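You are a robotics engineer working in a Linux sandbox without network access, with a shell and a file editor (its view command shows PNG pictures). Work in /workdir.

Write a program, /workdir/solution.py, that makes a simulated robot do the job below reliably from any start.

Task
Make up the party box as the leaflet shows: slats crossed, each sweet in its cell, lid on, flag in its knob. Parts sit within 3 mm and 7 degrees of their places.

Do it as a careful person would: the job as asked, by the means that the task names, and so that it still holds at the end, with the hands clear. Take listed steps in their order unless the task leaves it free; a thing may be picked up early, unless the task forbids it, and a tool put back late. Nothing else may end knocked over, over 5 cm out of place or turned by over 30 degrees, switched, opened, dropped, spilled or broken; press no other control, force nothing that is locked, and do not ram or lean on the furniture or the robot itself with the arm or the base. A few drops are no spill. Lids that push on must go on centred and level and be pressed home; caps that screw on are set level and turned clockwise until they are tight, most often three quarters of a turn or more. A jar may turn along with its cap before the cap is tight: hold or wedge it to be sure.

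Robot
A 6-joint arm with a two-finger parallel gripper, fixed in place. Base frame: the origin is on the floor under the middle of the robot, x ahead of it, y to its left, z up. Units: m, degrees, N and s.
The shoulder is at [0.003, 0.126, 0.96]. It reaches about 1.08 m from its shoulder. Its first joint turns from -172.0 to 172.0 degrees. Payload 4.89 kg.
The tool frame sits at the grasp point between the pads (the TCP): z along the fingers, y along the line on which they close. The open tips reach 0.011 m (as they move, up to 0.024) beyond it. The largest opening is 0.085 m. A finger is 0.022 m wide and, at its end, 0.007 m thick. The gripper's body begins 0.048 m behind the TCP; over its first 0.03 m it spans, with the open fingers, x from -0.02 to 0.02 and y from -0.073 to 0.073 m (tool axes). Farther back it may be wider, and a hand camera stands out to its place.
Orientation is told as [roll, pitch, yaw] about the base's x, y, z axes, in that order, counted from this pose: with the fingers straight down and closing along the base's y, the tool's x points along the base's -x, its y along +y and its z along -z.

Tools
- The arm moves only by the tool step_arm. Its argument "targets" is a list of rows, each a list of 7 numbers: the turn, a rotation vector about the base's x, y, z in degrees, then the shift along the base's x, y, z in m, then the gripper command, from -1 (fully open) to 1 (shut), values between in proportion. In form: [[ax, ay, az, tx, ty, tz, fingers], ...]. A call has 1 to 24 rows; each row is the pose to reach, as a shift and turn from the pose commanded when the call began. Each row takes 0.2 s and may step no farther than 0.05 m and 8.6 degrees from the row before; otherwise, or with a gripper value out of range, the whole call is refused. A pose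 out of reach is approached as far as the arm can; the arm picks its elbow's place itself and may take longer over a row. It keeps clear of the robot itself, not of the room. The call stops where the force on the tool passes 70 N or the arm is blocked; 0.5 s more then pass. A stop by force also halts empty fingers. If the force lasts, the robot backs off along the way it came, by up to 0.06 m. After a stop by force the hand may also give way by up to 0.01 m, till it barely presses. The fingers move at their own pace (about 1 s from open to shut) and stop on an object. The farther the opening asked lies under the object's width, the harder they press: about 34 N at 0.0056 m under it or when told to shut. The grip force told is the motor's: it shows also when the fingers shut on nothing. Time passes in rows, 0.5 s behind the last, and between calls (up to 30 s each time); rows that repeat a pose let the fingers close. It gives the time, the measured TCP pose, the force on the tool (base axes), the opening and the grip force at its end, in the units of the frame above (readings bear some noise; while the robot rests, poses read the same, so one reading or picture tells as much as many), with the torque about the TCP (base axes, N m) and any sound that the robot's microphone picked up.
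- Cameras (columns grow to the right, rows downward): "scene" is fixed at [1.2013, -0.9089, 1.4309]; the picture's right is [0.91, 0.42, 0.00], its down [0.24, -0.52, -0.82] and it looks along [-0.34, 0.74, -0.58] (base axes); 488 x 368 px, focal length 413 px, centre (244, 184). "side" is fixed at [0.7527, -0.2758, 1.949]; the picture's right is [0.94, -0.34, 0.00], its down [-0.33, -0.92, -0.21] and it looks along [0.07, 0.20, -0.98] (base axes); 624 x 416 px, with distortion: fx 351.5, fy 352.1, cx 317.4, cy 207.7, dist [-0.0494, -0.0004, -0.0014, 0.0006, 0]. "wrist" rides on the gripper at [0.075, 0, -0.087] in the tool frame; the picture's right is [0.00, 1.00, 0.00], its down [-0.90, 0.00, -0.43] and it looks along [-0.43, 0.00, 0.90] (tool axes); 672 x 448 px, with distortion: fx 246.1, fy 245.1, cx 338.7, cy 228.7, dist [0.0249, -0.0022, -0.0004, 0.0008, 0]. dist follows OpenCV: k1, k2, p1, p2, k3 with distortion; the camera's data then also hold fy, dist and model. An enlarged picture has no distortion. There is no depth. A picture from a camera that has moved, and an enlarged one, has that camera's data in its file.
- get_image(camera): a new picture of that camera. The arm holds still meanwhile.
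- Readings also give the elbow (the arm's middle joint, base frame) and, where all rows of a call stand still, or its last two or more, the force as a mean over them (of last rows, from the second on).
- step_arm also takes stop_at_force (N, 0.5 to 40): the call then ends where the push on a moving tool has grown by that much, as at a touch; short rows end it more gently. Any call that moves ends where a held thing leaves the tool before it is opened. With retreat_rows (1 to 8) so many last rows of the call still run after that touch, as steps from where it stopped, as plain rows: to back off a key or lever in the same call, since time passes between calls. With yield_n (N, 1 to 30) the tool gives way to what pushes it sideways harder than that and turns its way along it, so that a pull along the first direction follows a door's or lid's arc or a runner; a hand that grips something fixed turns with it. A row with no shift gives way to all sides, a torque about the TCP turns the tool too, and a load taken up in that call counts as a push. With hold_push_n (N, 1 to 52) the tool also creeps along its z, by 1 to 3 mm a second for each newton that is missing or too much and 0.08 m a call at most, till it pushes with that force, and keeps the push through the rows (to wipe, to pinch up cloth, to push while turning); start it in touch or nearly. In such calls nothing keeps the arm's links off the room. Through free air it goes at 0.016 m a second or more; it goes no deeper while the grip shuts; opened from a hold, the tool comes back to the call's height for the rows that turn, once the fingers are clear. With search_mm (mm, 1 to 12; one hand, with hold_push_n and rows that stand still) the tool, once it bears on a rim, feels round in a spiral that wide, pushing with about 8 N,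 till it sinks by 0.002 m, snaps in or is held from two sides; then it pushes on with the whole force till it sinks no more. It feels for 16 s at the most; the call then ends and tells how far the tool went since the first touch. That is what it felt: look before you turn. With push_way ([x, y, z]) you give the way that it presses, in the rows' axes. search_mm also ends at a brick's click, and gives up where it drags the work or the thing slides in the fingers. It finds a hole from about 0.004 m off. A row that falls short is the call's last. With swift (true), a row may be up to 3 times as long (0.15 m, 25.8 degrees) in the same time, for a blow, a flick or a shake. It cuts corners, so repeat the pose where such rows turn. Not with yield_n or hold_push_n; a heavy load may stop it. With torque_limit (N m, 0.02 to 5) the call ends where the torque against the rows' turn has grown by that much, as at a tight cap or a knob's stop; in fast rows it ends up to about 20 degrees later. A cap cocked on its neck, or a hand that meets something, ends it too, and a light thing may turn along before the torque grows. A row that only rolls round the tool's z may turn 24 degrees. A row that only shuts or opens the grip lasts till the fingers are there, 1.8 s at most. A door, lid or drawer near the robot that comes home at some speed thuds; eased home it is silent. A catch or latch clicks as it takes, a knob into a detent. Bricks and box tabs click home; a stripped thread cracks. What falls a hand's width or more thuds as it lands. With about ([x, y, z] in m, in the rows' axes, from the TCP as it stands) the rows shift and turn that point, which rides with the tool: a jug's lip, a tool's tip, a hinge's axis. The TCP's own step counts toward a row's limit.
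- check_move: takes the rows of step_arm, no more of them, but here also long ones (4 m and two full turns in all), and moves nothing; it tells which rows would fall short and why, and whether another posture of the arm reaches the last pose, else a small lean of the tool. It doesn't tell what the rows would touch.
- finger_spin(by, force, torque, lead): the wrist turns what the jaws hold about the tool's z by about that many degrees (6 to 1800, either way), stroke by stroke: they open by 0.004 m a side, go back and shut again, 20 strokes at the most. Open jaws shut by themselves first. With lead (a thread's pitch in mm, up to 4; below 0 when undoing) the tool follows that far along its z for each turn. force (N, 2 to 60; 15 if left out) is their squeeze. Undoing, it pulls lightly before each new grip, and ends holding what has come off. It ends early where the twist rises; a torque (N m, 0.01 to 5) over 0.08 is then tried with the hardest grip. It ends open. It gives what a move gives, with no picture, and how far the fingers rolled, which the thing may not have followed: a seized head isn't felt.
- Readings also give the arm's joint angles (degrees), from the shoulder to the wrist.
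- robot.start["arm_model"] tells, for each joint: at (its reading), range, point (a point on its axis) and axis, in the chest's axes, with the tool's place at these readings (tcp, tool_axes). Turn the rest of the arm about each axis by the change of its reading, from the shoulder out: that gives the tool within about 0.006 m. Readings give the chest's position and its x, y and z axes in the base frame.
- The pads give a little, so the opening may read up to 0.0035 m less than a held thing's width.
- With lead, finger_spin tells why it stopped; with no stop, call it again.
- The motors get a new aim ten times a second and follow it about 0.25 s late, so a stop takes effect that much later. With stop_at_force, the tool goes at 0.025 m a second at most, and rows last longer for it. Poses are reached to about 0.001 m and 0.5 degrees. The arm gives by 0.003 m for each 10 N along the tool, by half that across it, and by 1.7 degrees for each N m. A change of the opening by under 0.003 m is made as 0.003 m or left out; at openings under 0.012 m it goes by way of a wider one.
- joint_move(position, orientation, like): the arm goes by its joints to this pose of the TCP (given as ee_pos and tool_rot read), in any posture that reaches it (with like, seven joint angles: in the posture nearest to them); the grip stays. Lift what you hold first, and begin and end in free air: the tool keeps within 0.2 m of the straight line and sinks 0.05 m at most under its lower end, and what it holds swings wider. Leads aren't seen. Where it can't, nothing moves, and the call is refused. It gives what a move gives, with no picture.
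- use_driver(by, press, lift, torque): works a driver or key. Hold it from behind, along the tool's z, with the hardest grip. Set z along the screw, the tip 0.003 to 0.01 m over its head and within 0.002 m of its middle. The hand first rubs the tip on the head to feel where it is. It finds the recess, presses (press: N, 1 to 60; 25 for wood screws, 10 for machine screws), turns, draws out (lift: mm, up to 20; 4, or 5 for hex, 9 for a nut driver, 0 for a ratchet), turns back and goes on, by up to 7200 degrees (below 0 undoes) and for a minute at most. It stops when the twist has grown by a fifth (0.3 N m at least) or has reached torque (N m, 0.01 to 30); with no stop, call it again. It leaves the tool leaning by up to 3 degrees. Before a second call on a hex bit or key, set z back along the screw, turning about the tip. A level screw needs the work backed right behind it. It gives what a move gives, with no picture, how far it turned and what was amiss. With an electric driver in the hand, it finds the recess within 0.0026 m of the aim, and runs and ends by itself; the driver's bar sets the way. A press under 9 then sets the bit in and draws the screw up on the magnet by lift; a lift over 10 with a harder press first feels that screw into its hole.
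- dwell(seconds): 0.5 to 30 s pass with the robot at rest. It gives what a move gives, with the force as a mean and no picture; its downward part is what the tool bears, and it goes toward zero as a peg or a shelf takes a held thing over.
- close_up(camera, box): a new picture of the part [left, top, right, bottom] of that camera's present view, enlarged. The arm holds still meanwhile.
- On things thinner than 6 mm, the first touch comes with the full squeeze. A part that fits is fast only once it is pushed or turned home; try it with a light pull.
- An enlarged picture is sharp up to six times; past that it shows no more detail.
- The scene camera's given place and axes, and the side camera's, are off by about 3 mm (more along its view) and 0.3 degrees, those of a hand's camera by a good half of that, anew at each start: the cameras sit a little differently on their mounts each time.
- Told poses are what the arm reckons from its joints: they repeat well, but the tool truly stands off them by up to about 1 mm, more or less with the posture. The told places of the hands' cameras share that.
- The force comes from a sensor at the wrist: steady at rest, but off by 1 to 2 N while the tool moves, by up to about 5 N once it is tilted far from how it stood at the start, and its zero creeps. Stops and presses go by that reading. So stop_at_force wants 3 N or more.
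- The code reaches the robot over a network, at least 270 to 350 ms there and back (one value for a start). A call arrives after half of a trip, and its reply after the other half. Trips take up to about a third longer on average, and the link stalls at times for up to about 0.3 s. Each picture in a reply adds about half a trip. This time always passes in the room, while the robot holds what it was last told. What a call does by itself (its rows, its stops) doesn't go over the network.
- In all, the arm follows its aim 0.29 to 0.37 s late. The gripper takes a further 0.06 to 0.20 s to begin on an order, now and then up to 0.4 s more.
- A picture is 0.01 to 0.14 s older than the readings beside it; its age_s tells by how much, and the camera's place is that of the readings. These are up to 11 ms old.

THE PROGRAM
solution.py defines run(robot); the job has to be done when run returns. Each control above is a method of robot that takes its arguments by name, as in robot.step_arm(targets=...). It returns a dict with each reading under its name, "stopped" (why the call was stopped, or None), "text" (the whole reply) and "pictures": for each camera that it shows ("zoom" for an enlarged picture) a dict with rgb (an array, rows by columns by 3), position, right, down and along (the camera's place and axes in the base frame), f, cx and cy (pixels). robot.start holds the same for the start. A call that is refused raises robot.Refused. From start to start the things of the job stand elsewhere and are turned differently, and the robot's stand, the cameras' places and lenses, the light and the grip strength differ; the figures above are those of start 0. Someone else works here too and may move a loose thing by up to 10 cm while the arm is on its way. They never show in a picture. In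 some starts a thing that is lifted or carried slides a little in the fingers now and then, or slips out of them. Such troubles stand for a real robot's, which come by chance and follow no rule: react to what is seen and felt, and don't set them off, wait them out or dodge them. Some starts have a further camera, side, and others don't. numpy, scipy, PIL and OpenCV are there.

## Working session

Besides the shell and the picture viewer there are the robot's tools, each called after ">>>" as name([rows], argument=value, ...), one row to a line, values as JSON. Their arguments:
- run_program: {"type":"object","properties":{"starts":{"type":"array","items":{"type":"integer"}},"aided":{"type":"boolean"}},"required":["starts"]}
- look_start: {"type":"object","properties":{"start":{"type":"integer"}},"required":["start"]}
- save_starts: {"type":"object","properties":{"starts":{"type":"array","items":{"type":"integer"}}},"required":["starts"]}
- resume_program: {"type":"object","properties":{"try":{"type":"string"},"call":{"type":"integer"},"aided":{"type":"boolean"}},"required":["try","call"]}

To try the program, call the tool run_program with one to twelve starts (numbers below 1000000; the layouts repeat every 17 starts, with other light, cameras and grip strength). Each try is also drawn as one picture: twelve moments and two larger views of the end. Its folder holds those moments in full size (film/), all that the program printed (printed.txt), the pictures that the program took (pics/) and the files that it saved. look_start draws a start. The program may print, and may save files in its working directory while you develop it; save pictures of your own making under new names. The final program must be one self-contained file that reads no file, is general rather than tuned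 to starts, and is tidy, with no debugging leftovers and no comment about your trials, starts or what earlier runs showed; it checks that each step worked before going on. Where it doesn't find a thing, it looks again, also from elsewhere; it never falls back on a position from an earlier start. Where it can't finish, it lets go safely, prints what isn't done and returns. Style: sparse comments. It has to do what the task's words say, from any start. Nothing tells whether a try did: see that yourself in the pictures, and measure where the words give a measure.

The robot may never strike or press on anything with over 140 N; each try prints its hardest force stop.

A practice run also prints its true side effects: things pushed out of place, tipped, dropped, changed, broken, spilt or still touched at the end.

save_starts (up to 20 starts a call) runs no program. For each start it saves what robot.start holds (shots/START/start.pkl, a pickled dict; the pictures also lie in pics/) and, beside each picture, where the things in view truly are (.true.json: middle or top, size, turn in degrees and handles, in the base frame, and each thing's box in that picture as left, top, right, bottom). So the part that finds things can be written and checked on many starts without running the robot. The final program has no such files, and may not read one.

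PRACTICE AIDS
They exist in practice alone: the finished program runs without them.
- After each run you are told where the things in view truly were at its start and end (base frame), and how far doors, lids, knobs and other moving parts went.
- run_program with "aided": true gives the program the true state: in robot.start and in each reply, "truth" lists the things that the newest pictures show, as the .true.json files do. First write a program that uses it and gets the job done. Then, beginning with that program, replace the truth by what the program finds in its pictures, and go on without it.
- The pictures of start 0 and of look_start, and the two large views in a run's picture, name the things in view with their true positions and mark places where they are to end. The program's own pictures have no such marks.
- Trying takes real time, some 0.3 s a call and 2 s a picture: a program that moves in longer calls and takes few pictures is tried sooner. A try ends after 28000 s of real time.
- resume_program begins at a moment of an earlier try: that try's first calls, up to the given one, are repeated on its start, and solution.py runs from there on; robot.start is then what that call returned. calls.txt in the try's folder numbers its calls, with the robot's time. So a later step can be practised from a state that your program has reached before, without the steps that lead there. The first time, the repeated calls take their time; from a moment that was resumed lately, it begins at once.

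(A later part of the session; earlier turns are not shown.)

```bash
cd /workdir && ls && wc -l src/*.py && cat src/a_geo.py src/b_models.py src/c_view.py
```

```text
__pycache__
base.py
dv.py
e1.py
e2.py
e3.py
e4.py
e5.py
e6.py
e7.py
e8.py
ed.py
fixes.pkl
g1.py
g2.py
g3.py
g4.py
geo.py
kin.py
lg.sh
logh.py
m1.png
mk.sh
mont.py
p1.py
p2.py
p3.py
p4.py
pics
runs
rv.py
s1.txt
s2.txt
shots
sim.py
solution.py
src
src_018
start0
t1.py
t10.py
t10b.py
t11.py
t12.py
t13.py
t14.py
t15.py
t16.py
t17.py
t2.py
t3.py
t4.py
t5.py
t6.py
t7.py
t8.py
t9.py
v
vis.py
wrap.py
x1.py
   82 src/a_geo.py
  157 src/b_models.py
  153 src/c_view.py
  139 src/d_fit.py
  307 src/e_world.py
   93 src/f_arm.py
  264 src/g_plan.py
  368 src/h_job.py
   81 src/z_dev.py
 1644 total
"""Makes up the party box: slats crossed, sweets in their cells, lid on, flag in its knob."""
from collections import namedtuple
from copy import copy
from functools import lru_cache, partial
from itertools import compress, product

import cv2
import numpy as np
from numpy.linalg import inv, norm
from scipy.spatial import ConvexHull
from scipy.spatial.transform import Rotation

X, Y, Z = np.eye(3)
RNG = np.random.default_rng(0)


class Setback(Exception):
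    """A step did not work; the scene has to be looked at afresh."""


# ---------------------------------------------------------------- poses (4 x 4 matrices)

def pose(R, p=(0, 0, 0)):
    T = np.eye(4)
    T[:3, :3], T[:3, 3] = R, p
    return T


def shift(x=0.0, y=0.0, z=0.0):
    return pose(np.eye(3), (x, y, z))


def spin(vector):
    return cv2.Rodrigues(np.array(vector, float))[0]


def turn(axis, degrees):
    return pose(spin(axis * np.radians(degrees)))


def at(T, point):
    return pose(T[:3, :3], point)


def apply(T, points):
    return points @ T[:3, :3].T + T[:3, 3]


def spread(poses, points):
    """The points at each of the poses."""
    return points @ poses[:, :3, :3].transpose(0, 2, 1) + poses[:, None, :3, 3]


def unit(v):
    return v / np.maximum(norm(v, axis=-1, keepdims=True), 1e-12)


def angle(a, b):
    return np.degrees(np.arccos(np.clip(a @ b, -1, 1)))


def heading(v):
    return np.degrees(np.arctan2(v[1], v[0]))


def wrap(degrees, period=360):
    return (degrees + period / 2) % period - period / 2


def level(T):
    return at(turn(Z, heading(T[:3, 0])), T[:3, 3])


DOWN = turn(Y, 180)


@lru_cache(maxsize=4096)
def hand(yaw, tilt=0.0):
    """Tool orientation: fingers down, then tilted about the closing axis (camera sinks if tilt > 0)."""
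    return turn(Z, yaw) @ turn(Y, -tilt) @ DOWN


# ---------------------------------------------------------------- shapes

class Part:
    """A convex solid that shows the given colours (none: clear)."""

    def __init__(self, points, colours=''):
        self.points, self.colours = np.array(points, float), tuple(colours.split())
        self.contents = ()
        self.centre = self.points.mean(0)
        self.hull = hull = ConvexHull(self.points)
        self.planes = np.unique(hull.equations.round(7), axis=0)
        edges = [(np.delete(hull.simplices[f], k), (f, g))
                 for f in range(len(hull.simplices)) for k, g in enumerate(hull.neighbors[f])
                 if g > f and hull.equations[f, :3] @ hull.equations[g, :3] < .9999]
        self.ends = self.points[np.array([e for e, _ in edges])]
        self.sides = np.array([s for _, s in edges])
        self.beads = np.unique(self.wire(.004).round(5), axis=0)

    def distance(self, points):
        heights = points @ self.planes[:, :3].T + self.planes[:, 3]
        if len(self.planes) == 6:
            return norm(np.maximum(heights, 0), axis=1) + np.minimum(heights.max(1), 0)
        return heights.max(1)

    def entry(self, eye, rays):
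        """How far along each ray from the eye the solid begins; inf for a miss."""
        height = self.planes[:, :3] @ eye + self.planes[:, 3]
        rate = rays @ self.planes[:, :3].T
        t = -height / np.where(abs(rate) < 1e-12, 1e-12, rate)
        first, last = np.where(rate < 0, t, 0).max(1), np.where(rate >= 0, t, np.inf).min(1)
        return np.where(first < last, first, np.inf)

    def outline(self, eye, step):
        """Points on the silhouette, about step radians apart, and the outward normals there."""
        facing = self.hull.equations @ np.append(eye, 1) > 0
        ends = self.ends[facing[self.sides[:, 0]] != facing[self.sides[:, 1]]]
        across = np.cross(unit(ends[:, 0] - eye), unit(ends[:, 1] - eye))
        marks = np.append(0, np.cumsum(norm(across, axis=1)))
        count = int(np.clip(marks[-1] / step, 8, 120)) if len(ends) else 0
        s = (np.arange(count) + .5) * marks[-1] / max(count, 1)
        k = np.searchsorted(marks, s) - 1
        points = ends[k, 0] + (ends[k, 1] - ends[k, 0]) * ((s - marks[k]) / np.diff(marks)[k])[:, None]
        normals = unit(across[k])
        return points, normals * np.sign(((points - self.centre) * normals).sum(1))[:, None]

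    def wire(self, step):
        return np.vstack([np.linspace(a, b, int(norm(b - a) / step) + 2) for a, b in self.ends])

    def scatter(self, count):
        corners = self.points[self.hull.simplices]
        area = norm(np.cross(corners[:, 1] - corners[:, 0], corners[:, 2] - corners[:, 0]), axis=1)
        k = RNG.choice(len(area), count, p=area / area.sum())
        return np.einsum('ni,nij->nj', RNG.dirichlet([1, 1, 1], count), corners[k]), self.hull.equations[k, :3]


def block(xs, ys, zs, colours='', T=np.eye(4)):
    return Part(apply(T, np.array(list(product(xs, ys, zs)))), colours)


def lathe(profile, colours, sides=20):
    angles = np.arange(sides) * 2 * np.pi / sides
    return Part([(r * np.cos(a), r * np.sin(a), z) for r, z in profile for a in angles], colours)


def ring(inner, outer, zs, colours):
    return [block((inner, outer), (-outer, outer), zs, colours, turn(Z, a)) for a in (0, 90, 180, 270)]


def both(half):
    return -half, half


def sweet(cup, filling):
    if filling == 'fudge':
        body = lathe([(.0154, -.012), (.0154, .0155)], filling)
    else:
        body = lathe([(.0158 * np.cos(a), .0006 + .0158 * np.sin(a)) for a in np.linspace(-.6, 1.45, 9)], filling)
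    case = lathe([(.0135, -.017), (.0186, -.003)], cup)
    case.contents = body.colours
    return [body, case]


LEAFLET_TOP, LEAFLET_LEAN = (-.048, 0, .265), 28.6
LEVEL_KINDS = ('box', 'leaflet')
SHAPES = {
    'board': [block((-.16, .1627), both(.437), (-.0001, 0), 'teal'), block(both(.165), both(.44), (-.012, 0))],
    'box': [block(both(.0962), both(.0962), (0, .0055), 'wood')]
           + ring(.084, .0892, (.0055, .029), 'wood') + ring(.084, .0873, (.029, .032), 'wood'),
    'slat': [block(both(.0835), both(.0015), (-.012, 0), 'yellow')]
            + [block(xs, both(.0015), (0, .012), 'yellow') for xs in ((-.0835, -.0302), both(.0258), (.0302, .0835))],
    'chocolate': sweet('yellow', 'dark'),
    'coconut': sweet('blue', 'white'),
    'strawberry': sweet('white', 'pink'),
    'fudge': sweet('red', 'fudge'),
    'lid': [lathe([(.012, .0445), (.012, .0675)], 'wood'), block(both(.094), both(.094), (.042, .0445))]
           + ring(.0905, .094, (0, .043), 'wood red blue green orange')
           + ring(.0939, .0941, (.014, .030), 'red blue green orange'),
    'flag': [Part([(s * x, y, z) for x, z in ((0, .081), (.0172, .081), (.0172, .045), (0, .056)) for y in both(.002)], 'red')
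             for s in (-1, 1)]
            + [lathe([(.002, 0), (.002, .056)], 'wood', 8), block(both(.019), both(.0017), (.081, .085), 'wood')],
    'stand': [lathe([(.012, 0), (.012, .016)], 'wood fudge')],
    'rack': [block((x - .006, x + .006), both(.009), (-.012, -.0045), 'wood') for x in both(.065)],
    'leaflet': [block(both(.0015), both(.21), (-.296, 0), 'paper', shift(*LEAFLET_TOP) @ turn(Y, -LEAFLET_LEAN)),
                block(both(.0965), both(.21), (0, .005))],
}


def fingertip(width):
    """How far the fingertips reach beyond the TCP at this opening."""
    return np.sqrt(.057 ** 2 - (width / 2 - .005) ** 2) - .0317


@lru_cache(maxsize=None)
def gripper(width):
    h, t = width / 2, fingertip(width)
    finger = ([(.011, y, z) for y in (h, h + .0066) for z in (t, t - .0375)],
              [(.007, h + .005, t - .006), (.007, h + .011, t - .006), (.0135, h + .031, t - .048), (.0135, h + .001, t - .042)],
              [(.0135, h + .032, t - .048), (.0195, h + .001, t - .04), (.0195, .008, -.075), (.0135, .071, -.085), (.0135, .06, -.095)])
    parts = [Part([(a * x, s * y, z) for x, y, z in link for a in (-1, 1)], 'dark') for link in finger for s in (-1, 1)]
    body = Part([(a * x, s * y, z) for x, y, z in ((.032, .02, -.0625), (.03, .042, -.08), (.0375, .03, -.14))
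                 for a in (-1, 1) for s in (-1, 1)], 'dark')
    camera = Part(lathe([(.016, -.03), (.033, -.012), (.033, .012), (.016, .03)], '', 8).points + (.078, 0, -.098))
    return parts + [body, camera]


class Thing:
    def __init__(self, kind, T, parts=None):
        self.kind, self.T, self.parts = kind, T, parts or SHAPES[kind]
        self.corners = np.vstack([part.points for part in self.parts])
        self.low, self.high = self.corners.min(0), self.corners.max(0)
        self.middle = (self.low + self.high) / 2
        self.radius = norm(self.corners - self.middle, axis=1).max()
        self.match = self.notches = 0.0
        self.inspected, self.nudges = False, 0

    @property
    def p(self):
        return self.T[:3, 3]

    @property
    def tilt(self):
        return angle(self.T[:3, 2], Z)

    @property
    def beads(self):
        return np.vstack([part.beads for part in self.parts])

    def distance(self, points, within=.02):
        """Distance of the points from the surface; beyond `within` only a lower bound."""
        local = apply(inv(self.T), points)
        gap = np.maximum(self.low - local, local - self.high).max(-1)
        near = gap < within
        if near.any():
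            gap[near] = np.min([part.distance(local[near]) for part in self.parts], axis=0)
        return gap


# ---------------------------------------------------------------- pictures

SHADES = [
    ('grey', (8, 8, 8), (73, 72, 68), (205, 205, 199)),
    ('white', (110, 108, 98), (206, 207, 196), (254, 254, 254)),
    ('teal', (35, 55, 50), (83, 124, 116), (125, 175, 166), (188, 241, 238)),
    ('wood', (48, 33, 13), (114, 92, 53), (167, 142, 93), (214, 194, 140), (250, 235, 190)),
    ('wood', (100, 70, 30), (160, 124, 70), (220, 184, 122)),
    ('wood', (140, 128, 98), (235, 224, 190)),
    ('fudge', (80, 48, 16), (157, 114, 56), (211, 170, 94), (251, 210, 128)),
    ('dark', (8, 3, 1), (29, 16, 9), (50, 35, 29), (87, 70, 63)),
    ('yellow', (49, 30, 2), (111, 79, 10), (175, 147, 43), (244, 229, 100), (254, 250, 140)),
    ('yellow', (30, 24, 4), (74, 62, 19), (160, 140, 55)),
    ('yellow', (100, 75, 2), (200, 170, 20)),
    ('blue', (2, 12, 33), (7, 32, 75), (40, 80, 145), (80, 130, 200)),
    ('blue', (20, 30, 55), (60, 85, 125)),
    ('red', (26, 2, 0), (72, 21, 15), (150, 55, 45)),
    ('red', (81, 7, 4), (148, 28, 20), (211, 53, 42)),
    ('pink', (112, 60, 67), (200, 132, 152), (232, 174, 194), (254, 225, 245)),
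    ('green', (6, 44, 16), (36, 98, 41), (60, 150, 70)),
    ('orange', (116, 50, 8), (189, 90, 30), (240, 130, 45)),
]
MOUNT = pose(spin(Y * np.radians(-25.48)) @ np.array([Y, -X, Z]).T, (.075, 0, -.0877))


def tone(rgb):
    r, g, b = np.log(np.array(rgb, np.float32) + 12).T
    return np.stack([r - g, b - g, (r + g + b) / 3], -1)


@lru_cache(maxsize=None)
def palette():
    """For every colour name, its probability over a 64 x 64 x 64 grid of RGB values."""
    grid = tone(255 * ((np.indices((64, 64, 64)).reshape(3, -1).T + .5) / 64) ** 2)
    odds = {}
    for name, *shades in SHADES:
        for a, b in zip(tone(shades[:-1]), tone(shades[1:])):
            nearest = a + np.clip((grid[:, 2:] - a[2]) / (b[2] - a[2]), 0, 1) * (b - a)
            spread = .04 + .08 * norm(nearest[:, :2], axis=1)
            miss = (norm((grid - nearest)[:, :2], axis=1) / spread) ** 2 + ((grid - nearest)[:, 2] / .15) ** 2
            odds[name] = np.maximum(odds.get(name, 0), (1 + miss / 6) ** -4)
    total = sum(odds.values()) + .003
    return {name: (value / total).astype(np.float32) for name, value in odds.items()}


class View:
    def __init__(self, picture, T=None, fixtures=()):
        """T is the camera's pose; fixtures are the things that ride with the camera."""
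        self.rgb, self.fixtures = picture['rgb'], list(fixtures)
        self.image = cv2.GaussianBlur(self.rgb.astype(np.float32), (0, 0), .7)
        self.T = pose(np.array([picture[k] for k in ('right', 'down', 'along')]).T, picture['position']) if T is None else T
        self.f = np.array([picture['f'], picture.get('fy', picture['f'])])
        self.centre = np.array([picture['cx'], picture['cy']]) - .5
        self.dist = np.array(picture.get('dist', np.zeros(5)), float)
        self.size = np.array(self.rgb.shape[1::-1])
        self.index = np.minimum(64 * np.sqrt(self.image / 255), 63).astype(np.int32) @ [4096, 64, 1]
        self.maps = {}
        self.open = 1 - self.cover(self.fixtures)
        self.open[[0, -1]] = self.open[:, [0, -1]] = 0

    def map(self, colours):
        """For each pixel, the probability that it shows one of these colours."""
        if colours not in self.maps:
            self.maps[colours] = sum(self.plain(name) if name in ('white', 'paper') else palette()[name][self.index]
                                     for name in colours)
        return self.maps[colours]

    def plain(self, name):
        """White that is smooth or bright, unlike the speckled table."""
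        grey, white = self.image.mean(2), palette()['white'][self.index]
        mean = cv2.blur(grey, (7, 7))
        rough = cv2.erode(np.sqrt(np.maximum(cv2.blur(grey * grey, (7, 7)) - mean ** 2, 0)) / (mean + 10), np.ones((9, 9)))
        if name == 'paper':
            return np.clip(1.5 - rough / .02, 0, 1) * np.clip(4 * white - .8, 0, 1)
        bright = cv2.dilate(cv2.erode(grey, np.ones((5, 5))), np.ones((7, 7)))
        return np.minimum(1.5 * white, 1) * np.clip(np.maximum(1.6 - rough / .03, (bright - 170) / 30), .1, 1)

    def blank(self, cloth):
        """Leaves out the yellow regions that belong to this cloth."""
        count, labels = cv2.connectedComponents(cv2.dilate((self.map(('yellow',)) > .3).astype(np.uint8), np.ones((5, 5))))
        share = np.bincount(labels.ravel(), self.cover([cloth]).ravel()) / np.bincount(labels.ravel())
        self.open[(share > .3)[labels] & (labels > 0)] = 0

    def without(self, things):
        view = copy(self)
        view.open = self.open & (1 - cv2.dilate(self.cover(things), np.ones((5, 5))))
        return view

    def cell(self, pixels):
        column, row = np.moveaxis(np.clip(pixels + .5, 0, self.size - 1).astype(int), -1, 0)
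        return row, column

    @property
    def eye(self):
        return self.T[:3, 3]

    def project(self, points):
        c = (points - self.eye) @ self.T[:3, :3]
        depth = np.maximum(c[..., 2], 1e-3)
        a, b = np.clip(c[..., 0] / depth, -2.5, 2.5), np.clip(c[..., 1] / depth, -2.5, 2.5)
        k1, k2, p1, p2 = self.dist[:4]
        r = a * a + b * b
        k = 1 + r * (k1 + k2 * r) + 2 * (p1 * b + p2 * a)
        return np.stack([a * k + p2 * r, b * k + p1 * r], -1) * self.f + self.centre

    def rays(self, pixels):
        K = np.array([[self.f[0], 0, self.centre[0]], [0, self.f[1], self.centre[1]], [0, 0, 1]])
        flat = cv2.undistortPoints(np.array(pixels, float)[:, None], K, self.dist)[:, 0]
        return np.c_[flat, np.ones(len(flat))] @ self.T[:3, :3].T

    def cover(self, things):
        """Mask of the pixels that these things take up."""
        mask = np.zeros(self.rgb.shape[:2], np.uint8)
        for thing in things:
            for part in thing.parts:
                points = apply(thing.T, part.beads)
                points = points[(points - self.eye) @ self.T[:3, 2] > .005]
                if part.colours and len(points):
                    cv2.fillConvexPoly(mask, cv2.convexHull(self.project(points).round().astype(np.int32)), 1)
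        return mask

    def screened(self, points, things, own=None):
        """Which points lie behind these things, or before a part of the same colour as their own."""
        rays = points - self.eye
        hidden = np.zeros(len(points), bool)
        for thing in things:
            middle = apply(thing.T, thing.middle) - self.eye
            near = norm(np.cross(unit(rays), middle), axis=1) < thing.radius
            if near.any():
                eye, local = apply(inv(thing.T), self.eye), rays[near] @ thing.T[:3, :3]
                for part in thing.parts:
                    if part.colours and part is not own:
                        alike = own is not None and set(own.colours + own.contents) & set(part.colours + part.contents)
                        hidden[near] |= part.entry(eye, local) < (np.inf if alike else .999)
        return hidden

    def seek(self, pixels, normals, reach, inside):
        """Along each normal, the strongest edge at which the map `inside` falls off: its place and strength."""
        steps = np.arange(-reach - 3, reach + 3.01, .5)
        line = (pixels[:, None] + steps[:, None] * normals[:, None]).astype(np.float32)
        colour, within = (cv2.remap(image, line[..., 0], line[..., 1], cv2.INTER_LINEAR, borderMode=cv2.BORDER_REPLICATE)
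                          for image in (self.image, inside))
        slope = norm(colour[:, 2:] - colour[:, :-2], axis=2)
        peak = (slope[:, 3:-3] >= slope[:, 2:-4]) & (slope[:, 3:-3] >= slope[:, 4:-2])
        fall = np.maximum(within[:, :-8], within[:, 2:-6]) - within[:, 8:]
        strength = peak * np.clip(fall, 0, .6) / .6 * np.minimum(slope[:, 3:-3], 25) ** .5
        rows = np.arange(len(pixels))
        k = np.argmax(strength * np.exp(-.5 * (steps[4:-4] / reach) ** 2), 1)
        a, b, c = (slope[rows, k + i] for i in (2, 3, 4))
        offset = steps[k + 4] + .25 * np.clip((a - c) / np.minimum(a - 2 * b + c, -1e-6), -2, 2)
        return pixels + offset[:, None] * normals, strength[rows, k]
```

```bash
cd /workdir && cat src/d_fit.py src/e_world.py
```

```text
# ---------------------------------------------------------------- finding and measuring things

def solve(residuals, x, scale):
    """Robust least squares over parameters that each have a unit prior about zero."""
    count = len(x)
    for _ in range(4):
        r = residuals(x)
        J = np.stack([(residuals(x + 1e-3 * e) - r) / 1e-3 for e in np.eye(count)], 1)
        weighted = J.T / (1 + (r / scale) ** 2)
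        x = x - np.linalg.solve(weighted @ J + np.eye(count), weighted @ r + x)
    return x


def edges(view, thing, others, reach):
    """Matches the thing's visible outline to the picture."""
    eye, found = apply(inv(thing.T), view.eye), []
    for part in thing.parts:
        if not part.colours:
            continue
        local, outward = part.outline(eye, 3 / view.f[0])
        points = apply(thing.T, local)
        beside = points + outward @ thing.T[:3, :3].T * norm(local - eye, axis=1)[:, None] * 1.5 / view.f[0]
        pixels = view.project(points)
        normals = unit(view.project(beside) - pixels)
        seen = view.open[view.cell(pixels + 2 * normals)] & view.open[view.cell(pixels - 2 * normals)] > 0
        seen[seen] = ~view.screened(beside[seen], [thing, *others], part)
        if seen.any():
            hits, strength = view.seek(pixels[seen], normals[seen], reach, view.map(part.colours + part.contents))
            found.append(np.c_[local[seen], hits, normals[seen], strength > 1])
    return np.vstack(found) if found else np.zeros((0, 8))


def misfit(view, T, found):
    return ((view.project(apply(T, found[:, :3])) - found[:, 3:5]) * found[:, 5:7]).sum(1)


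def fit(thing, views, others=(), slack=(.01, .01, .01, 15, 15, 15), axes=None, reaches=(6, 4, 2, 2), blur=.35):
    """Refines the thing's pose from edges; slack is the doubt in m and degrees along and about the axes."""
    others = [o for o in others if o is not thing]
    frame = at(np.eye(4) if axes is None else axes, apply(thing.T, thing.middle))
    rest, slack = inv(frame) @ thing.T, np.append(slack[:3], np.radians(slack[3:]))

    def moved(x):
        return frame @ pose(spin(x[3:6] * slack[3:]), x[:3] * slack[:3]) @ rest

    def residuals(x):
        """The last parameter lets blur swell or shrink the outline."""
        return np.concatenate([misfit(v, moved(x), h) for v, h in zip(views, hits)]) + blur * x[6]

    x = np.zeros(7)
    for reach in reaches:
        found = [edges(view, thing, others, reach) for view in views]
        hits = [f[f[:, 7] > 0] for f in found]
        x = solve(residuals, x, reach / 4)
        thing.T = moved(x)
    good = np.sum(abs(residuals(x)) < 1.5)
    thing.match = np.sqrt(good / (sum(map(len, found)) + 5) * likeness(thing.kind, thing.T[None], views, [thing, *others])[0])
    return thing


@lru_cache(maxsize=None)
def skin(kind):
    """Surface points and normals of a shape, grouped by colour."""
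    groups = {}
    for part in SHAPES[kind]:
        if part.colours:
            points, normals = part.scatter(int(60 + 1e5 * part.hull.area))
            bare = np.all([other.distance(points + 5e-4 * normals) > 0 for other in SHAPES[kind]], axis=0)
            bare &= (normals[:, 2] < .99) | (not part.contents)
            groups.setdefault(part.colours, []).append(np.c_[points, normals][bare])
    return [(colours, RNG.permutation(np.vstack(rows))) for colours, rows in groups.items()]


def likeness(kind, poses, views, screens=None, count=150):
    """How well the pictures show the shape's colours at each of these poses, from 0 to 1."""
    logs, weights = [], []
    for colours, rows in skin(kind):
        points, normals = spread(poses, rows[:count, :3]), rows[:count, 3:] @ poses[:, :3, :3].transpose(0, 2, 1)
        total = np.full(len(poses), .05 * points.shape[1])
        shown = .1 * total
        for view in views:
            cell = view.cell(view.project(points))
            weight = np.maximum((normals * unit(view.eye - points)).sum(2), 0) * view.open[cell]
            if screens:
                weight[0] *= ~view.screened(points[0] + 5e-4 * normals[0], screens)
            shown += (weight * view.map(colours)[cell]).sum(1)
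            total += weight.sum(1)
        logs.append(np.log(shown / total + .03))
        weights.append(total / points.shape[1])
    return np.exp(np.average(logs, axis=0, weights=weights))


def jolt(poses, kind, size, floor):
    """Randomly disturbed copies of the poses, kept above the floor."""
    shape = Thing(kind, np.eye(4))
    count = len(poses)
    arms = np.array([np.delete(shape.high - shape.low, k).max() / 2 for k in range(3)])
    doubt = size * RNG.normal(size=(count, 6)) * (RNG.random((count, 6)) < RNG.uniform(.2, .8, (count, 1)))
    if kind in LEVEL_KINDS:
        doubt *= (3, 3, 0, 0, 0, 1)
    out = poses.copy()
    out[:, :3, :3] = poses[:, :3, :3] @ Rotation.from_rotvec(doubt[:, 3:] / arms * 1.5).as_matrix()
    out[:, :3, 3] += np.einsum('nij,nj->ni', poses[:, :3, :3], doubt[:, :3]) + (poses - out)[:, :3, :3] @ shape.middle
    lowest = (out[:, 2, :3] @ shape.corners.T).min(1) + out[:, 2, 3]
    out[:, 2, 3] += np.maximum(floor(out[:, :3, 3]) - .002 - lowest, 0)
    return out


def climb(kind, T, views, floor, sizes=(.012, .008, .005, .003, .002, .001)):
    for size in sizes:
        poses = np.concatenate([T[None], jolt(np.repeat(T[None], 150, 0), kind, size, floor)])
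        T = poses[np.argmax(likeness(kind, poses, views, count=400 if kind in LEVEL_KINDS else 80))]
    return T


def calibrated(view, tool):
    """The camera's true mount, from the edges of the open fingers' pads (bright side to dark side)."""
    rows = []
    for s in (-1, 1):
        for a, b, normal in (((.011, .0493, -.0228), (.011, .0493, -.0068), Y), ((.011, .04425, -.0228), (.011, .04425, .0032), -Y),
                             ((-.005, .04269, .0112), (.005, .04269, .0112), -Z), ((-.011, .04269, -.0148), (-.011, .04269, .0032), X)):
            rows += [np.r_[p, np.subtract(b, a), normal] * np.tile((1, s, 1), 3) for p in np.linspace(a, b, 14)]
    points, along, across = np.split(np.array(rows), 3, axis=1)
    view.T = tool @ MOUNT

    def error(x):
        return MOUNT @ pose(spin(.002 * x[3:]), .002 * x[:3]) @ inv(MOUNT)

    x = np.zeros(6)
    for reach in (15, 9, 5, 3):
        pixels, ahead, beside = (view.project(apply(tool @ error(x), points + 1e-4 * d)) for d in (0, along, across))
        normals = unit(ahead - pixels)[:, ::-1] * (1, -1)
        normals *= np.sign(((beside - pixels) * normals).sum(1))[:, None]
        hits, strength = view.seek(pixels, normals, reach, view.image.mean(2) / 40)
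        found = np.c_[points, hits, normals][strength > 1]
        x = solve(lambda x: misfit(view, tool @ error(x), found), x, reach / 4)
    return inv(error(x)) @ MOUNT, np.sum(abs(misfit(view, tool @ error(x), found)) < 1.5) / len(points)


# ---------------------------------------------------------------- what lies where

CELLS = {'chocolate': [(1, 1), (1, -1), (-1, 1), (-1, -1)], 'coconut': [(1, 0), (-1, 0)],
         'strawberry': [(0, 0)], 'fudge': [(0, 1), (0, -1)]}
FLOOR = .0055
SEATS = [('slat', shift(x, 0, FLOOR + .012) @ turn(Z, 90)) for x in (.028, -.028)] \
    + [('slat', shift(0, y, FLOOR + .012) @ turn(X, 180)) for y in (.028, -.028)] \
    + [(kind, shift(.056 * i, .056 * j, FLOOR + .017)) for kind in CELLS for i, j in CELLS[kind]] \
    + [('lid', shift(0, 0, FLOOR)), ('flag', shift(0, 0, .0545) @ turn(Z, 90))]
LID, FLAG = 13, 14
COUNTS = {'leaflet': 1, 'box': 1, 'lid': 1, 'flag': 1, 'slat': 4, **{kind: len(CELLS[kind]) for kind in CELLS}}
RESTS = {'slat': (0, 0, 0, 90, 90, 60, 120), 'flag': (0, 90), **{kind: (0, 0, 70, 108) for kind in CELLS}}
SYMMETRY = {'slat': 180, 'flag': 180, 'lid': 90}
TABLE_GUESS = .74
PLAUSIBLE, SURE = .38, .55


def search(kind, views, floor, seeds):
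    """Likely poses: pins the shape to pixels of its colours in the ways it can rest, then climbs from the best."""
    poses, count = [], 8000 // len(views)
    for view, (colours, rows) in product(views, skin(kind)):
        pixels = np.argwhere(view.map(colours) * view.open > .5)[:, ::-1]
        if not len(pixels):
            continue
        rays = view.rays(pixels[RNG.integers(len(pixels), size=count)])
        T = np.tile(np.eye(4), (count, 1, 1))
        turns = np.c_[RNG.choice(RESTS.get(kind, [0]), count), RNG.uniform(0, 360, count)]
        T[:, :3, :3] = Rotation.from_euler('xz', turns, degrees=True).as_matrix()
        pins = np.einsum('nij,nj->ni', T[:, :3, :3], rows[RNG.integers(len(rows), size=count), :3])
        height = -(T[:, 2, :3] @ Thing(kind, T[0]).corners.T).min(1)
        if kind not in LEVEL_KINDS:
            height += RNG.uniform(0, .045, count) * (RNG.random(count) < .3)
        for _ in range(3):
            z = floor(T[:, :3, 3]) + height + pins[:, 2]
            T[:, :3, 3] = view.eye + rays * ((z - view.eye[2]) / np.minimum(rays[:, 2], -.05))[:, None] - pins
        poses.append(T)
    if not poses:
        return []
    poses = np.concatenate(poses)
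    poses = poses[np.argsort(-likeness(kind, poses, views, count=24))[:2000]]
    poses = poses[np.argsort(-likeness(kind, poses, views))]
    found = []
    while len(poses) and len(found) < seeds:
        found.append(climb(kind, poses[0], views, floor))
        apart = norm(poses[:, :3, 3] - poses[0, :3, 3], axis=1) > .015
        poses = poses[apart & (Thing(kind, found[-1]).distance(poses[:, :3, 3]) > .008)]
    return found


def overlap(thing, other, gap):
    points = np.vstack([rows[:60, :3] for _, rows in skin(thing.kind)])
    return np.mean(other.distance(apply(thing.T, points)) < gap)


def notch(slat, views):
    """Turns the slat's frame so that z points out of its notches, adding to the evidence so far."""
    points = apply(slat.T, np.array([(x, 0, z) for z in both(.0075) for x in both(.028)]))
    evidence = min(slat.notches, .7)
    for view in views:
        cell = view.cell(view.project(points))
        sight = abs(unit(points[:2] - view.eye) @ slat.T[:3, :3])
        weight = np.clip(3 * sight[:, 1] - sight[:, 0] - .5, 0, 1) * view.open[cell][:2] * view.open[cell][2:]
        yellow = view.map(('yellow',))[cell]
        evidence += weight @ (yellow[:2] - yellow[2:])
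    if evidence < 0:
        slat.T = slat.T @ turn(X, 180)
    slat.notches = abs(evidence)


def slide(slat, views, others):
    """Shifts the slat along its length to where the pictures show the most of it."""
    along = np.arange(-145, 146) / 1000
    points = apply(slat.T, np.array(list(product(along, [0], (-.009, -.003, .003, .009)))))
    shown = np.full(len(points), np.inf)
    for view in views:
        cell = view.cell(view.project(points))
        seen = (view.open[cell] > 0) & ~view.screened(points, [t for t in others if t.kind not in ('slat', 'rack')])
        shown[seen] = np.minimum(shown, view.map(('yellow',))[cell])[seen]
    score = np.where(shown < np.inf, np.minimum(shown, .4) - .15, 0).reshape(len(along), -1).sum(1)
    slat.T = slat.T @ shift(along[83:-83][np.argmax(np.convolve(score, np.ones(167), 'valid') - abs(along[83:-83]) * 100)])


def patches(views, colour, height, size):
    """Level patches of this colour at least size cm wide, each as its points, the largest first."""
    grid = np.stack(np.meshgrid(np.arange(.2, 1.5, .01), np.arange(-1.2, 1.2, .01), [height]), -1)[:, :, 0]
    cells = [view.cell(view.project(grid)) for view in views]
    seen = sum(view.open[cell] for view, cell in zip(views, cells))
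    shown = sum(view.open[cell] * view.map((colour,))[cell] for view, cell in zip(views, cells))
    count, labels = cv2.connectedComponents(cv2.morphologyEx((shown > .55 * seen).astype(np.uint8), cv2.MORPH_OPEN, np.ones((size, size))))
    return sorted((grid[labels == k] for k in range(1, count)), key=len, reverse=True)


def find_board(views):
    found = patches(views, 'teal', TABLE_GUESS + .012, 2)
    if not found or len(found[0]) < 300:
        return None
    points = np.vstack([p for p in found if len(p) > 20 and norm(p.mean(0) - found[0].mean(0)) < .6])
    corners = cv2.boxPoints(cv2.minAreaRect(points[:, :2].astype(np.float32)))
    middle, across = corners.mean(0), min(corners[1] - corners[0], corners[2] - corners[1], key=norm)
    T = at(turn(Z, heading(across * np.sign(across @ middle))), (*middle, points[0, 2]))
    return fit(Thing('board', T), views, slack=(.02, .02, .01, 0, 0, 3), reaches=(20, 10, 4, 2))


class World:
    def __init__(self, board):
        self.board, self.things, self.fixed, self.done = board, [], [], set()

    @property
    def table(self):
        return self.board.p[2] - .012

    def all(self, kind):
        return [t for t in self.things + self.fixed if t.kind == kind]

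    def one(self, kind):
        return next(iter(self.all(kind)), None)

    def around(self, *without):
        return [t for t in self.things + self.fixed if t not in without]

    def floor(self, points):
        z = np.where((abs(apply(inv(self.board.T), points)[..., :2]) < (.167, .442)).all(-1), self.board.p[2], self.table)
        for box in self.all('box'):
            z = np.where((abs(apply(inv(box.T), points)[..., :2]) < .084).all(-1), box.p[2] + FLOOR, z)
        return z

    def on_table(self, points):
        return (abs(apply(inv(self.board.T), points)[..., :2] - (.025, 0)) < (.41, .61)).all(-1)

    def rise(self, thing):
        """How far the thing's lowest point is above what it would lie on."""
        return apply(thing.T, thing.corners)[:, 2].min() - self.floor(thing.p)

    def boxed(self):
        """The things that are in or on the box."""
        box = self.one('box')
        return [t for t in self.things if t is not box and (abs(apply(inv(box.T) @ t.T, t.beads)[:, :2]) < .086).all(1).any()]

    def seat(self, number):
        kind, T = SEATS[number]
        T = self.one('box').T @ T
        return at(T, (*self.one('lid').p[:2], T[2, 3])) if kind == 'flag' and self.one('lid') else T

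    def occupant(self, number, tolerance, lenient):
        kind = SEATS[number][0]
        for thing in self.all(kind):
            error = inv(self.seat(number)) @ thing.T
            twist = wrap(heading(error[:3, 0]), SYMMETRY.get(kind, 1))
            near = norm(error[:2, 3]) < tolerance + .0006 * (lenient or thing.nudges > 1) and abs(error[2, 3]) < .0035
            if near and angle(error[:3, 2], Z) < 5.5 and abs(twist) < 5.5:
                return thing

    def groove(self, slat):
        """The seat that the slat seems to stand in, whichever way up."""
        for number in range(4) if self.one('box') else ():
            corners = apply(inv(self.seat(number)) @ slat.T, np.array(list(product(both(.08), [0], both(.012)))))
            if (abs(abs(corners) - (.08, 0, .012)) < (.012, .003, .009)).all():
                return number

    def cell(self, sweet):
        """The centre of the cell that the sweet has sunk into."""
        if sweet.kind in CELLS and self.done >= set(range(4)):
            for number in range(4, LID):
                if (abs(apply(inv(self.seat(number)), sweet.p)) < (.02, .02, .006)).all():
                    return self.seat(number)[:3, 3]

    def covered(self):
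        return self.done >= set(range(LID)) and self.one('lid') in self.boxed()

    def settle(self, thing):
        """Lays the thing flat on the floor if it nearly lies so."""
        up = thing.T[:3, :3] @ unit(np.round(thing.T[2, :3]))
        flat = Thing(thing.kind, at(pose(spin(np.cross(up, Z))) @ thing.T, thing.p))
        flat.T = shift(0, 0, -self.rise(flat)) @ flat.T
        near = norm(apply(flat.T, flat.corners) - apply(thing.T, thing.corners), axis=1).max() < .0028
        if near:
            thing.T = flat.T
        return near

    def measure(self, thing, views, others=None):
        """Refines the thing's pose, taking it to rest flat where it nearly does."""
        others, kind = others or self.around(thing), thing.kind
        if kind in CELLS:
            self.measure_sweet(thing, views, others)
        elif kind == 'slat':
            self.measure_slat(thing, views, others)
        elif kind in LEVEL_KINDS:
            thing.T = at(level(thing.T), (*thing.p[:2], self.board.p[2] if kind == 'box' else self.table))
            fit(thing, views, others, (.01, .01, .0005, 0, 0, 5), reaches=(12, 6, 4, 2, 2), blur=.1)
        else:
            fit(thing, views, others)
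            if kind == 'lid' and self.settle(thing):
                fit(thing, views, others, (.003, .003, .0003, 0, 0, 2), reaches=(3, 2))
        return thing

    def measure_slat(self, slat, views, others):
        number = self.groove(slat)
        if number not in self.done or self.seated_match(number, views, others) < SURE:
            fit(slat, views, others, reaches=(6, 4))
            slide(slat, views, others)
            fit(slat, views, others, reaches=(4, 2, 2))
            number = number if self.groove(slat) is None else self.groove(slat)
            if number is None or self.seated_match(number, views, others) < .92 * slat.match:
                if self.settle(slat):
                    fit(slat, views, others, (.003, .003, .0003, 0, 0, 2), reaches=(3, 2))
                return notch(slat, views)
        slat.match = self.seated_match(number, views, others)
        if number in self.done | {2, 3}:
            slat.T = self.seat(number)
        else:
            slat.T = self.seat(number) @ turn(X, 180 * (slat.tilt > 90))
            notch(slat, views)

    def seated_match(self, number, views, others):
        return fit(Thing('slat', self.seat(number)), views, others, (.0005, .0005, .0005, 0, 0, .3), reaches=(2,)).match

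    def measure_sweet(self, thing, views, others):
        fit(thing, views, others, reaches=(6, 4))
        height = self.floor(thing.p) + .017
        resting = abs(thing.p[2] - height) < .009
        if resting:
            ray = thing.p - np.mean([view.eye for view in views], axis=0)
            thing.T = shift(*ray * (height - thing.p[2]) / ray[2]) @ thing.T
        lying = np.array([at(turn(Z, yaw) @ turn(Y, tilt), thing.p) for tilt in (45, 70, 108) for yaw in range(0, 360, 20)])
        lying = lying[np.argsort(-likeness(thing.kind, lying, views))[:2]]
        slack = (.005, .005, .0007 if resting else .005)
        options = [fit(Thing(thing.kind, T), views, others, (*slack, tilt, tilt, tilt), reaches=(4, 2, 2))
                   for T, tilt in ((shift(*thing.p), 0), (thing.T, 10), (lying[0], 10), (lying[1], 10))]
        best = max(options, key=lambda t: t.match * (1.05 if t.tilt < .01 else 1 if t.tilt > 55 else .85))
        thing.T, thing.match = best.T, best.match

    def move_box(self, T):
        """Notes that the box, with what is in it, stands at T or a quarter turn from that."""
        box = self.one('box')
        T = T @ turn(Z, 90 * round(heading(T[:3, :3].T @ box.T[:3, 0]) / 90))
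        for thing in self.boxed():
            if thing.kind not in ('lid', 'flag'):
                thing.T = T @ inv(box.T) @ thing.T
        box.T = T

    def track_box(self, views):
        """Measures the box again; a lid that is down around it tells where it is."""
        box, lid = self.one('box'), self.one('lid')
        if not self.covered():
            seen = self.measure(copy(box), views, self.around(box))
            if seen.match < PLAUSIBLE:
                raise Setback('the box is not where it was')
            self.move_box(seen.T)
        elif self.measure(lid, views).tilt < 1 and abs(self.rise(lid)) < .002 and norm(lid.p - box.p) < .02:
            self.move_box(at(level(lid.T), (*lid.p[:2], box.p[2])))

    def locate(self, kind, views, guesses, count):
        """Up to count things of this kind, the most convincing first."""
        known = [t for t in self.things if t.kind != 'box' or kind == 'lid']
        options, found = [self.measure(Thing(kind, T), views) for T in guesses], []
        for skipped in (None, known, known, []):
            sure = [t for t in found if t.match > SURE]
            if len(sure) == count:
                break
            if skipped is not None:
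                rest = [view.without(skipped + sure) for view in views]
                options += [self.measure(Thing(kind, T), views) for T in search(kind, rest, self.floor, count - len(sure) + 2)]
            found = []
            for thing in sorted(options, key=lambda t: -t.match):
                if thing.match > PLAUSIBLE and self.rise(thing) > -.012 and self.on_table(thing.p) and len(found) < count \
                        and all(overlap(thing, t, .006) < .4 for t in found):
                    found.append(thing)
        return found

    def screen(self, view):
        """Keeps the view from mistaking the cloth or the room for parts."""
        for cloth in self.all('cloth'):
            view.blank(cloth)
        table = Thing('table', self.board.T, [block((-.38, .39), both(.59), (-.013, -.012), 'grey')])
        view.open &= view.cover([table, *self.things])
        return view

    def survey(self, views):
        first = not self.things
        if first:
            self.board = find_board(views) or self.board
            self.fixed = [Thing('cloth', np.eye(4), [Part([(x, y, self.table + z) for x, y, _ in patch for z in (0, .11)], 'yellow')])
                          for patch in patches(views, 'yellow', self.table + .047, 5)
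                          if self.on_table(patch).any() and np.mean(self.floor(patch)) < self.table + .006]
        for kind, count in COUNTS.items():
            if kind in ('slat', *CELLS) and self.covered():
                continue
            before, self.things = self.all(kind), [t for t in self.things if t.kind != kind]
            guesses = [t.T for t in before] + [box.T @ T for box in self.all('box') for k, T in SEATS if k == kind]
            if kind == 'leaflet':
                guesses += [climb(kind, self.board.T @ shift(-.275, y, -.012), views, self.floor) for y in (-.3, -.2, -.1, 0, .1)]
            found = self.locate(kind, views, guesses, count)
            for thing, old in product(found, before):
                if norm(thing.T - old.T) < .1 and norm(thing.p - old.p) < .005:
                    thing.notches = max(thing.notches, old.notches)
            self.things += before or found if kind == 'box' else found or (before if kind == 'leaflet' else [])
            if kind == 'leaflet':
                views = [self.screen(view) for view in views]
            if kind == 'box' and found:
                T = found[0].T
                found[0].T = at(self.board.T, T[:3, 3])
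                self.move_box(T)
        if first:
            self.fixed += [Thing('rack', at(level(t.T), (*t.p[:2], self.board.p[2] + .012))) for t in self.all('slat') if abs(t.tilt - 90) > 70]
            self.fixed += [Thing('stand', shift(*t.p[:2], self.board.p[2])) for t in self.all('flag') if t.tilt < 20]
```

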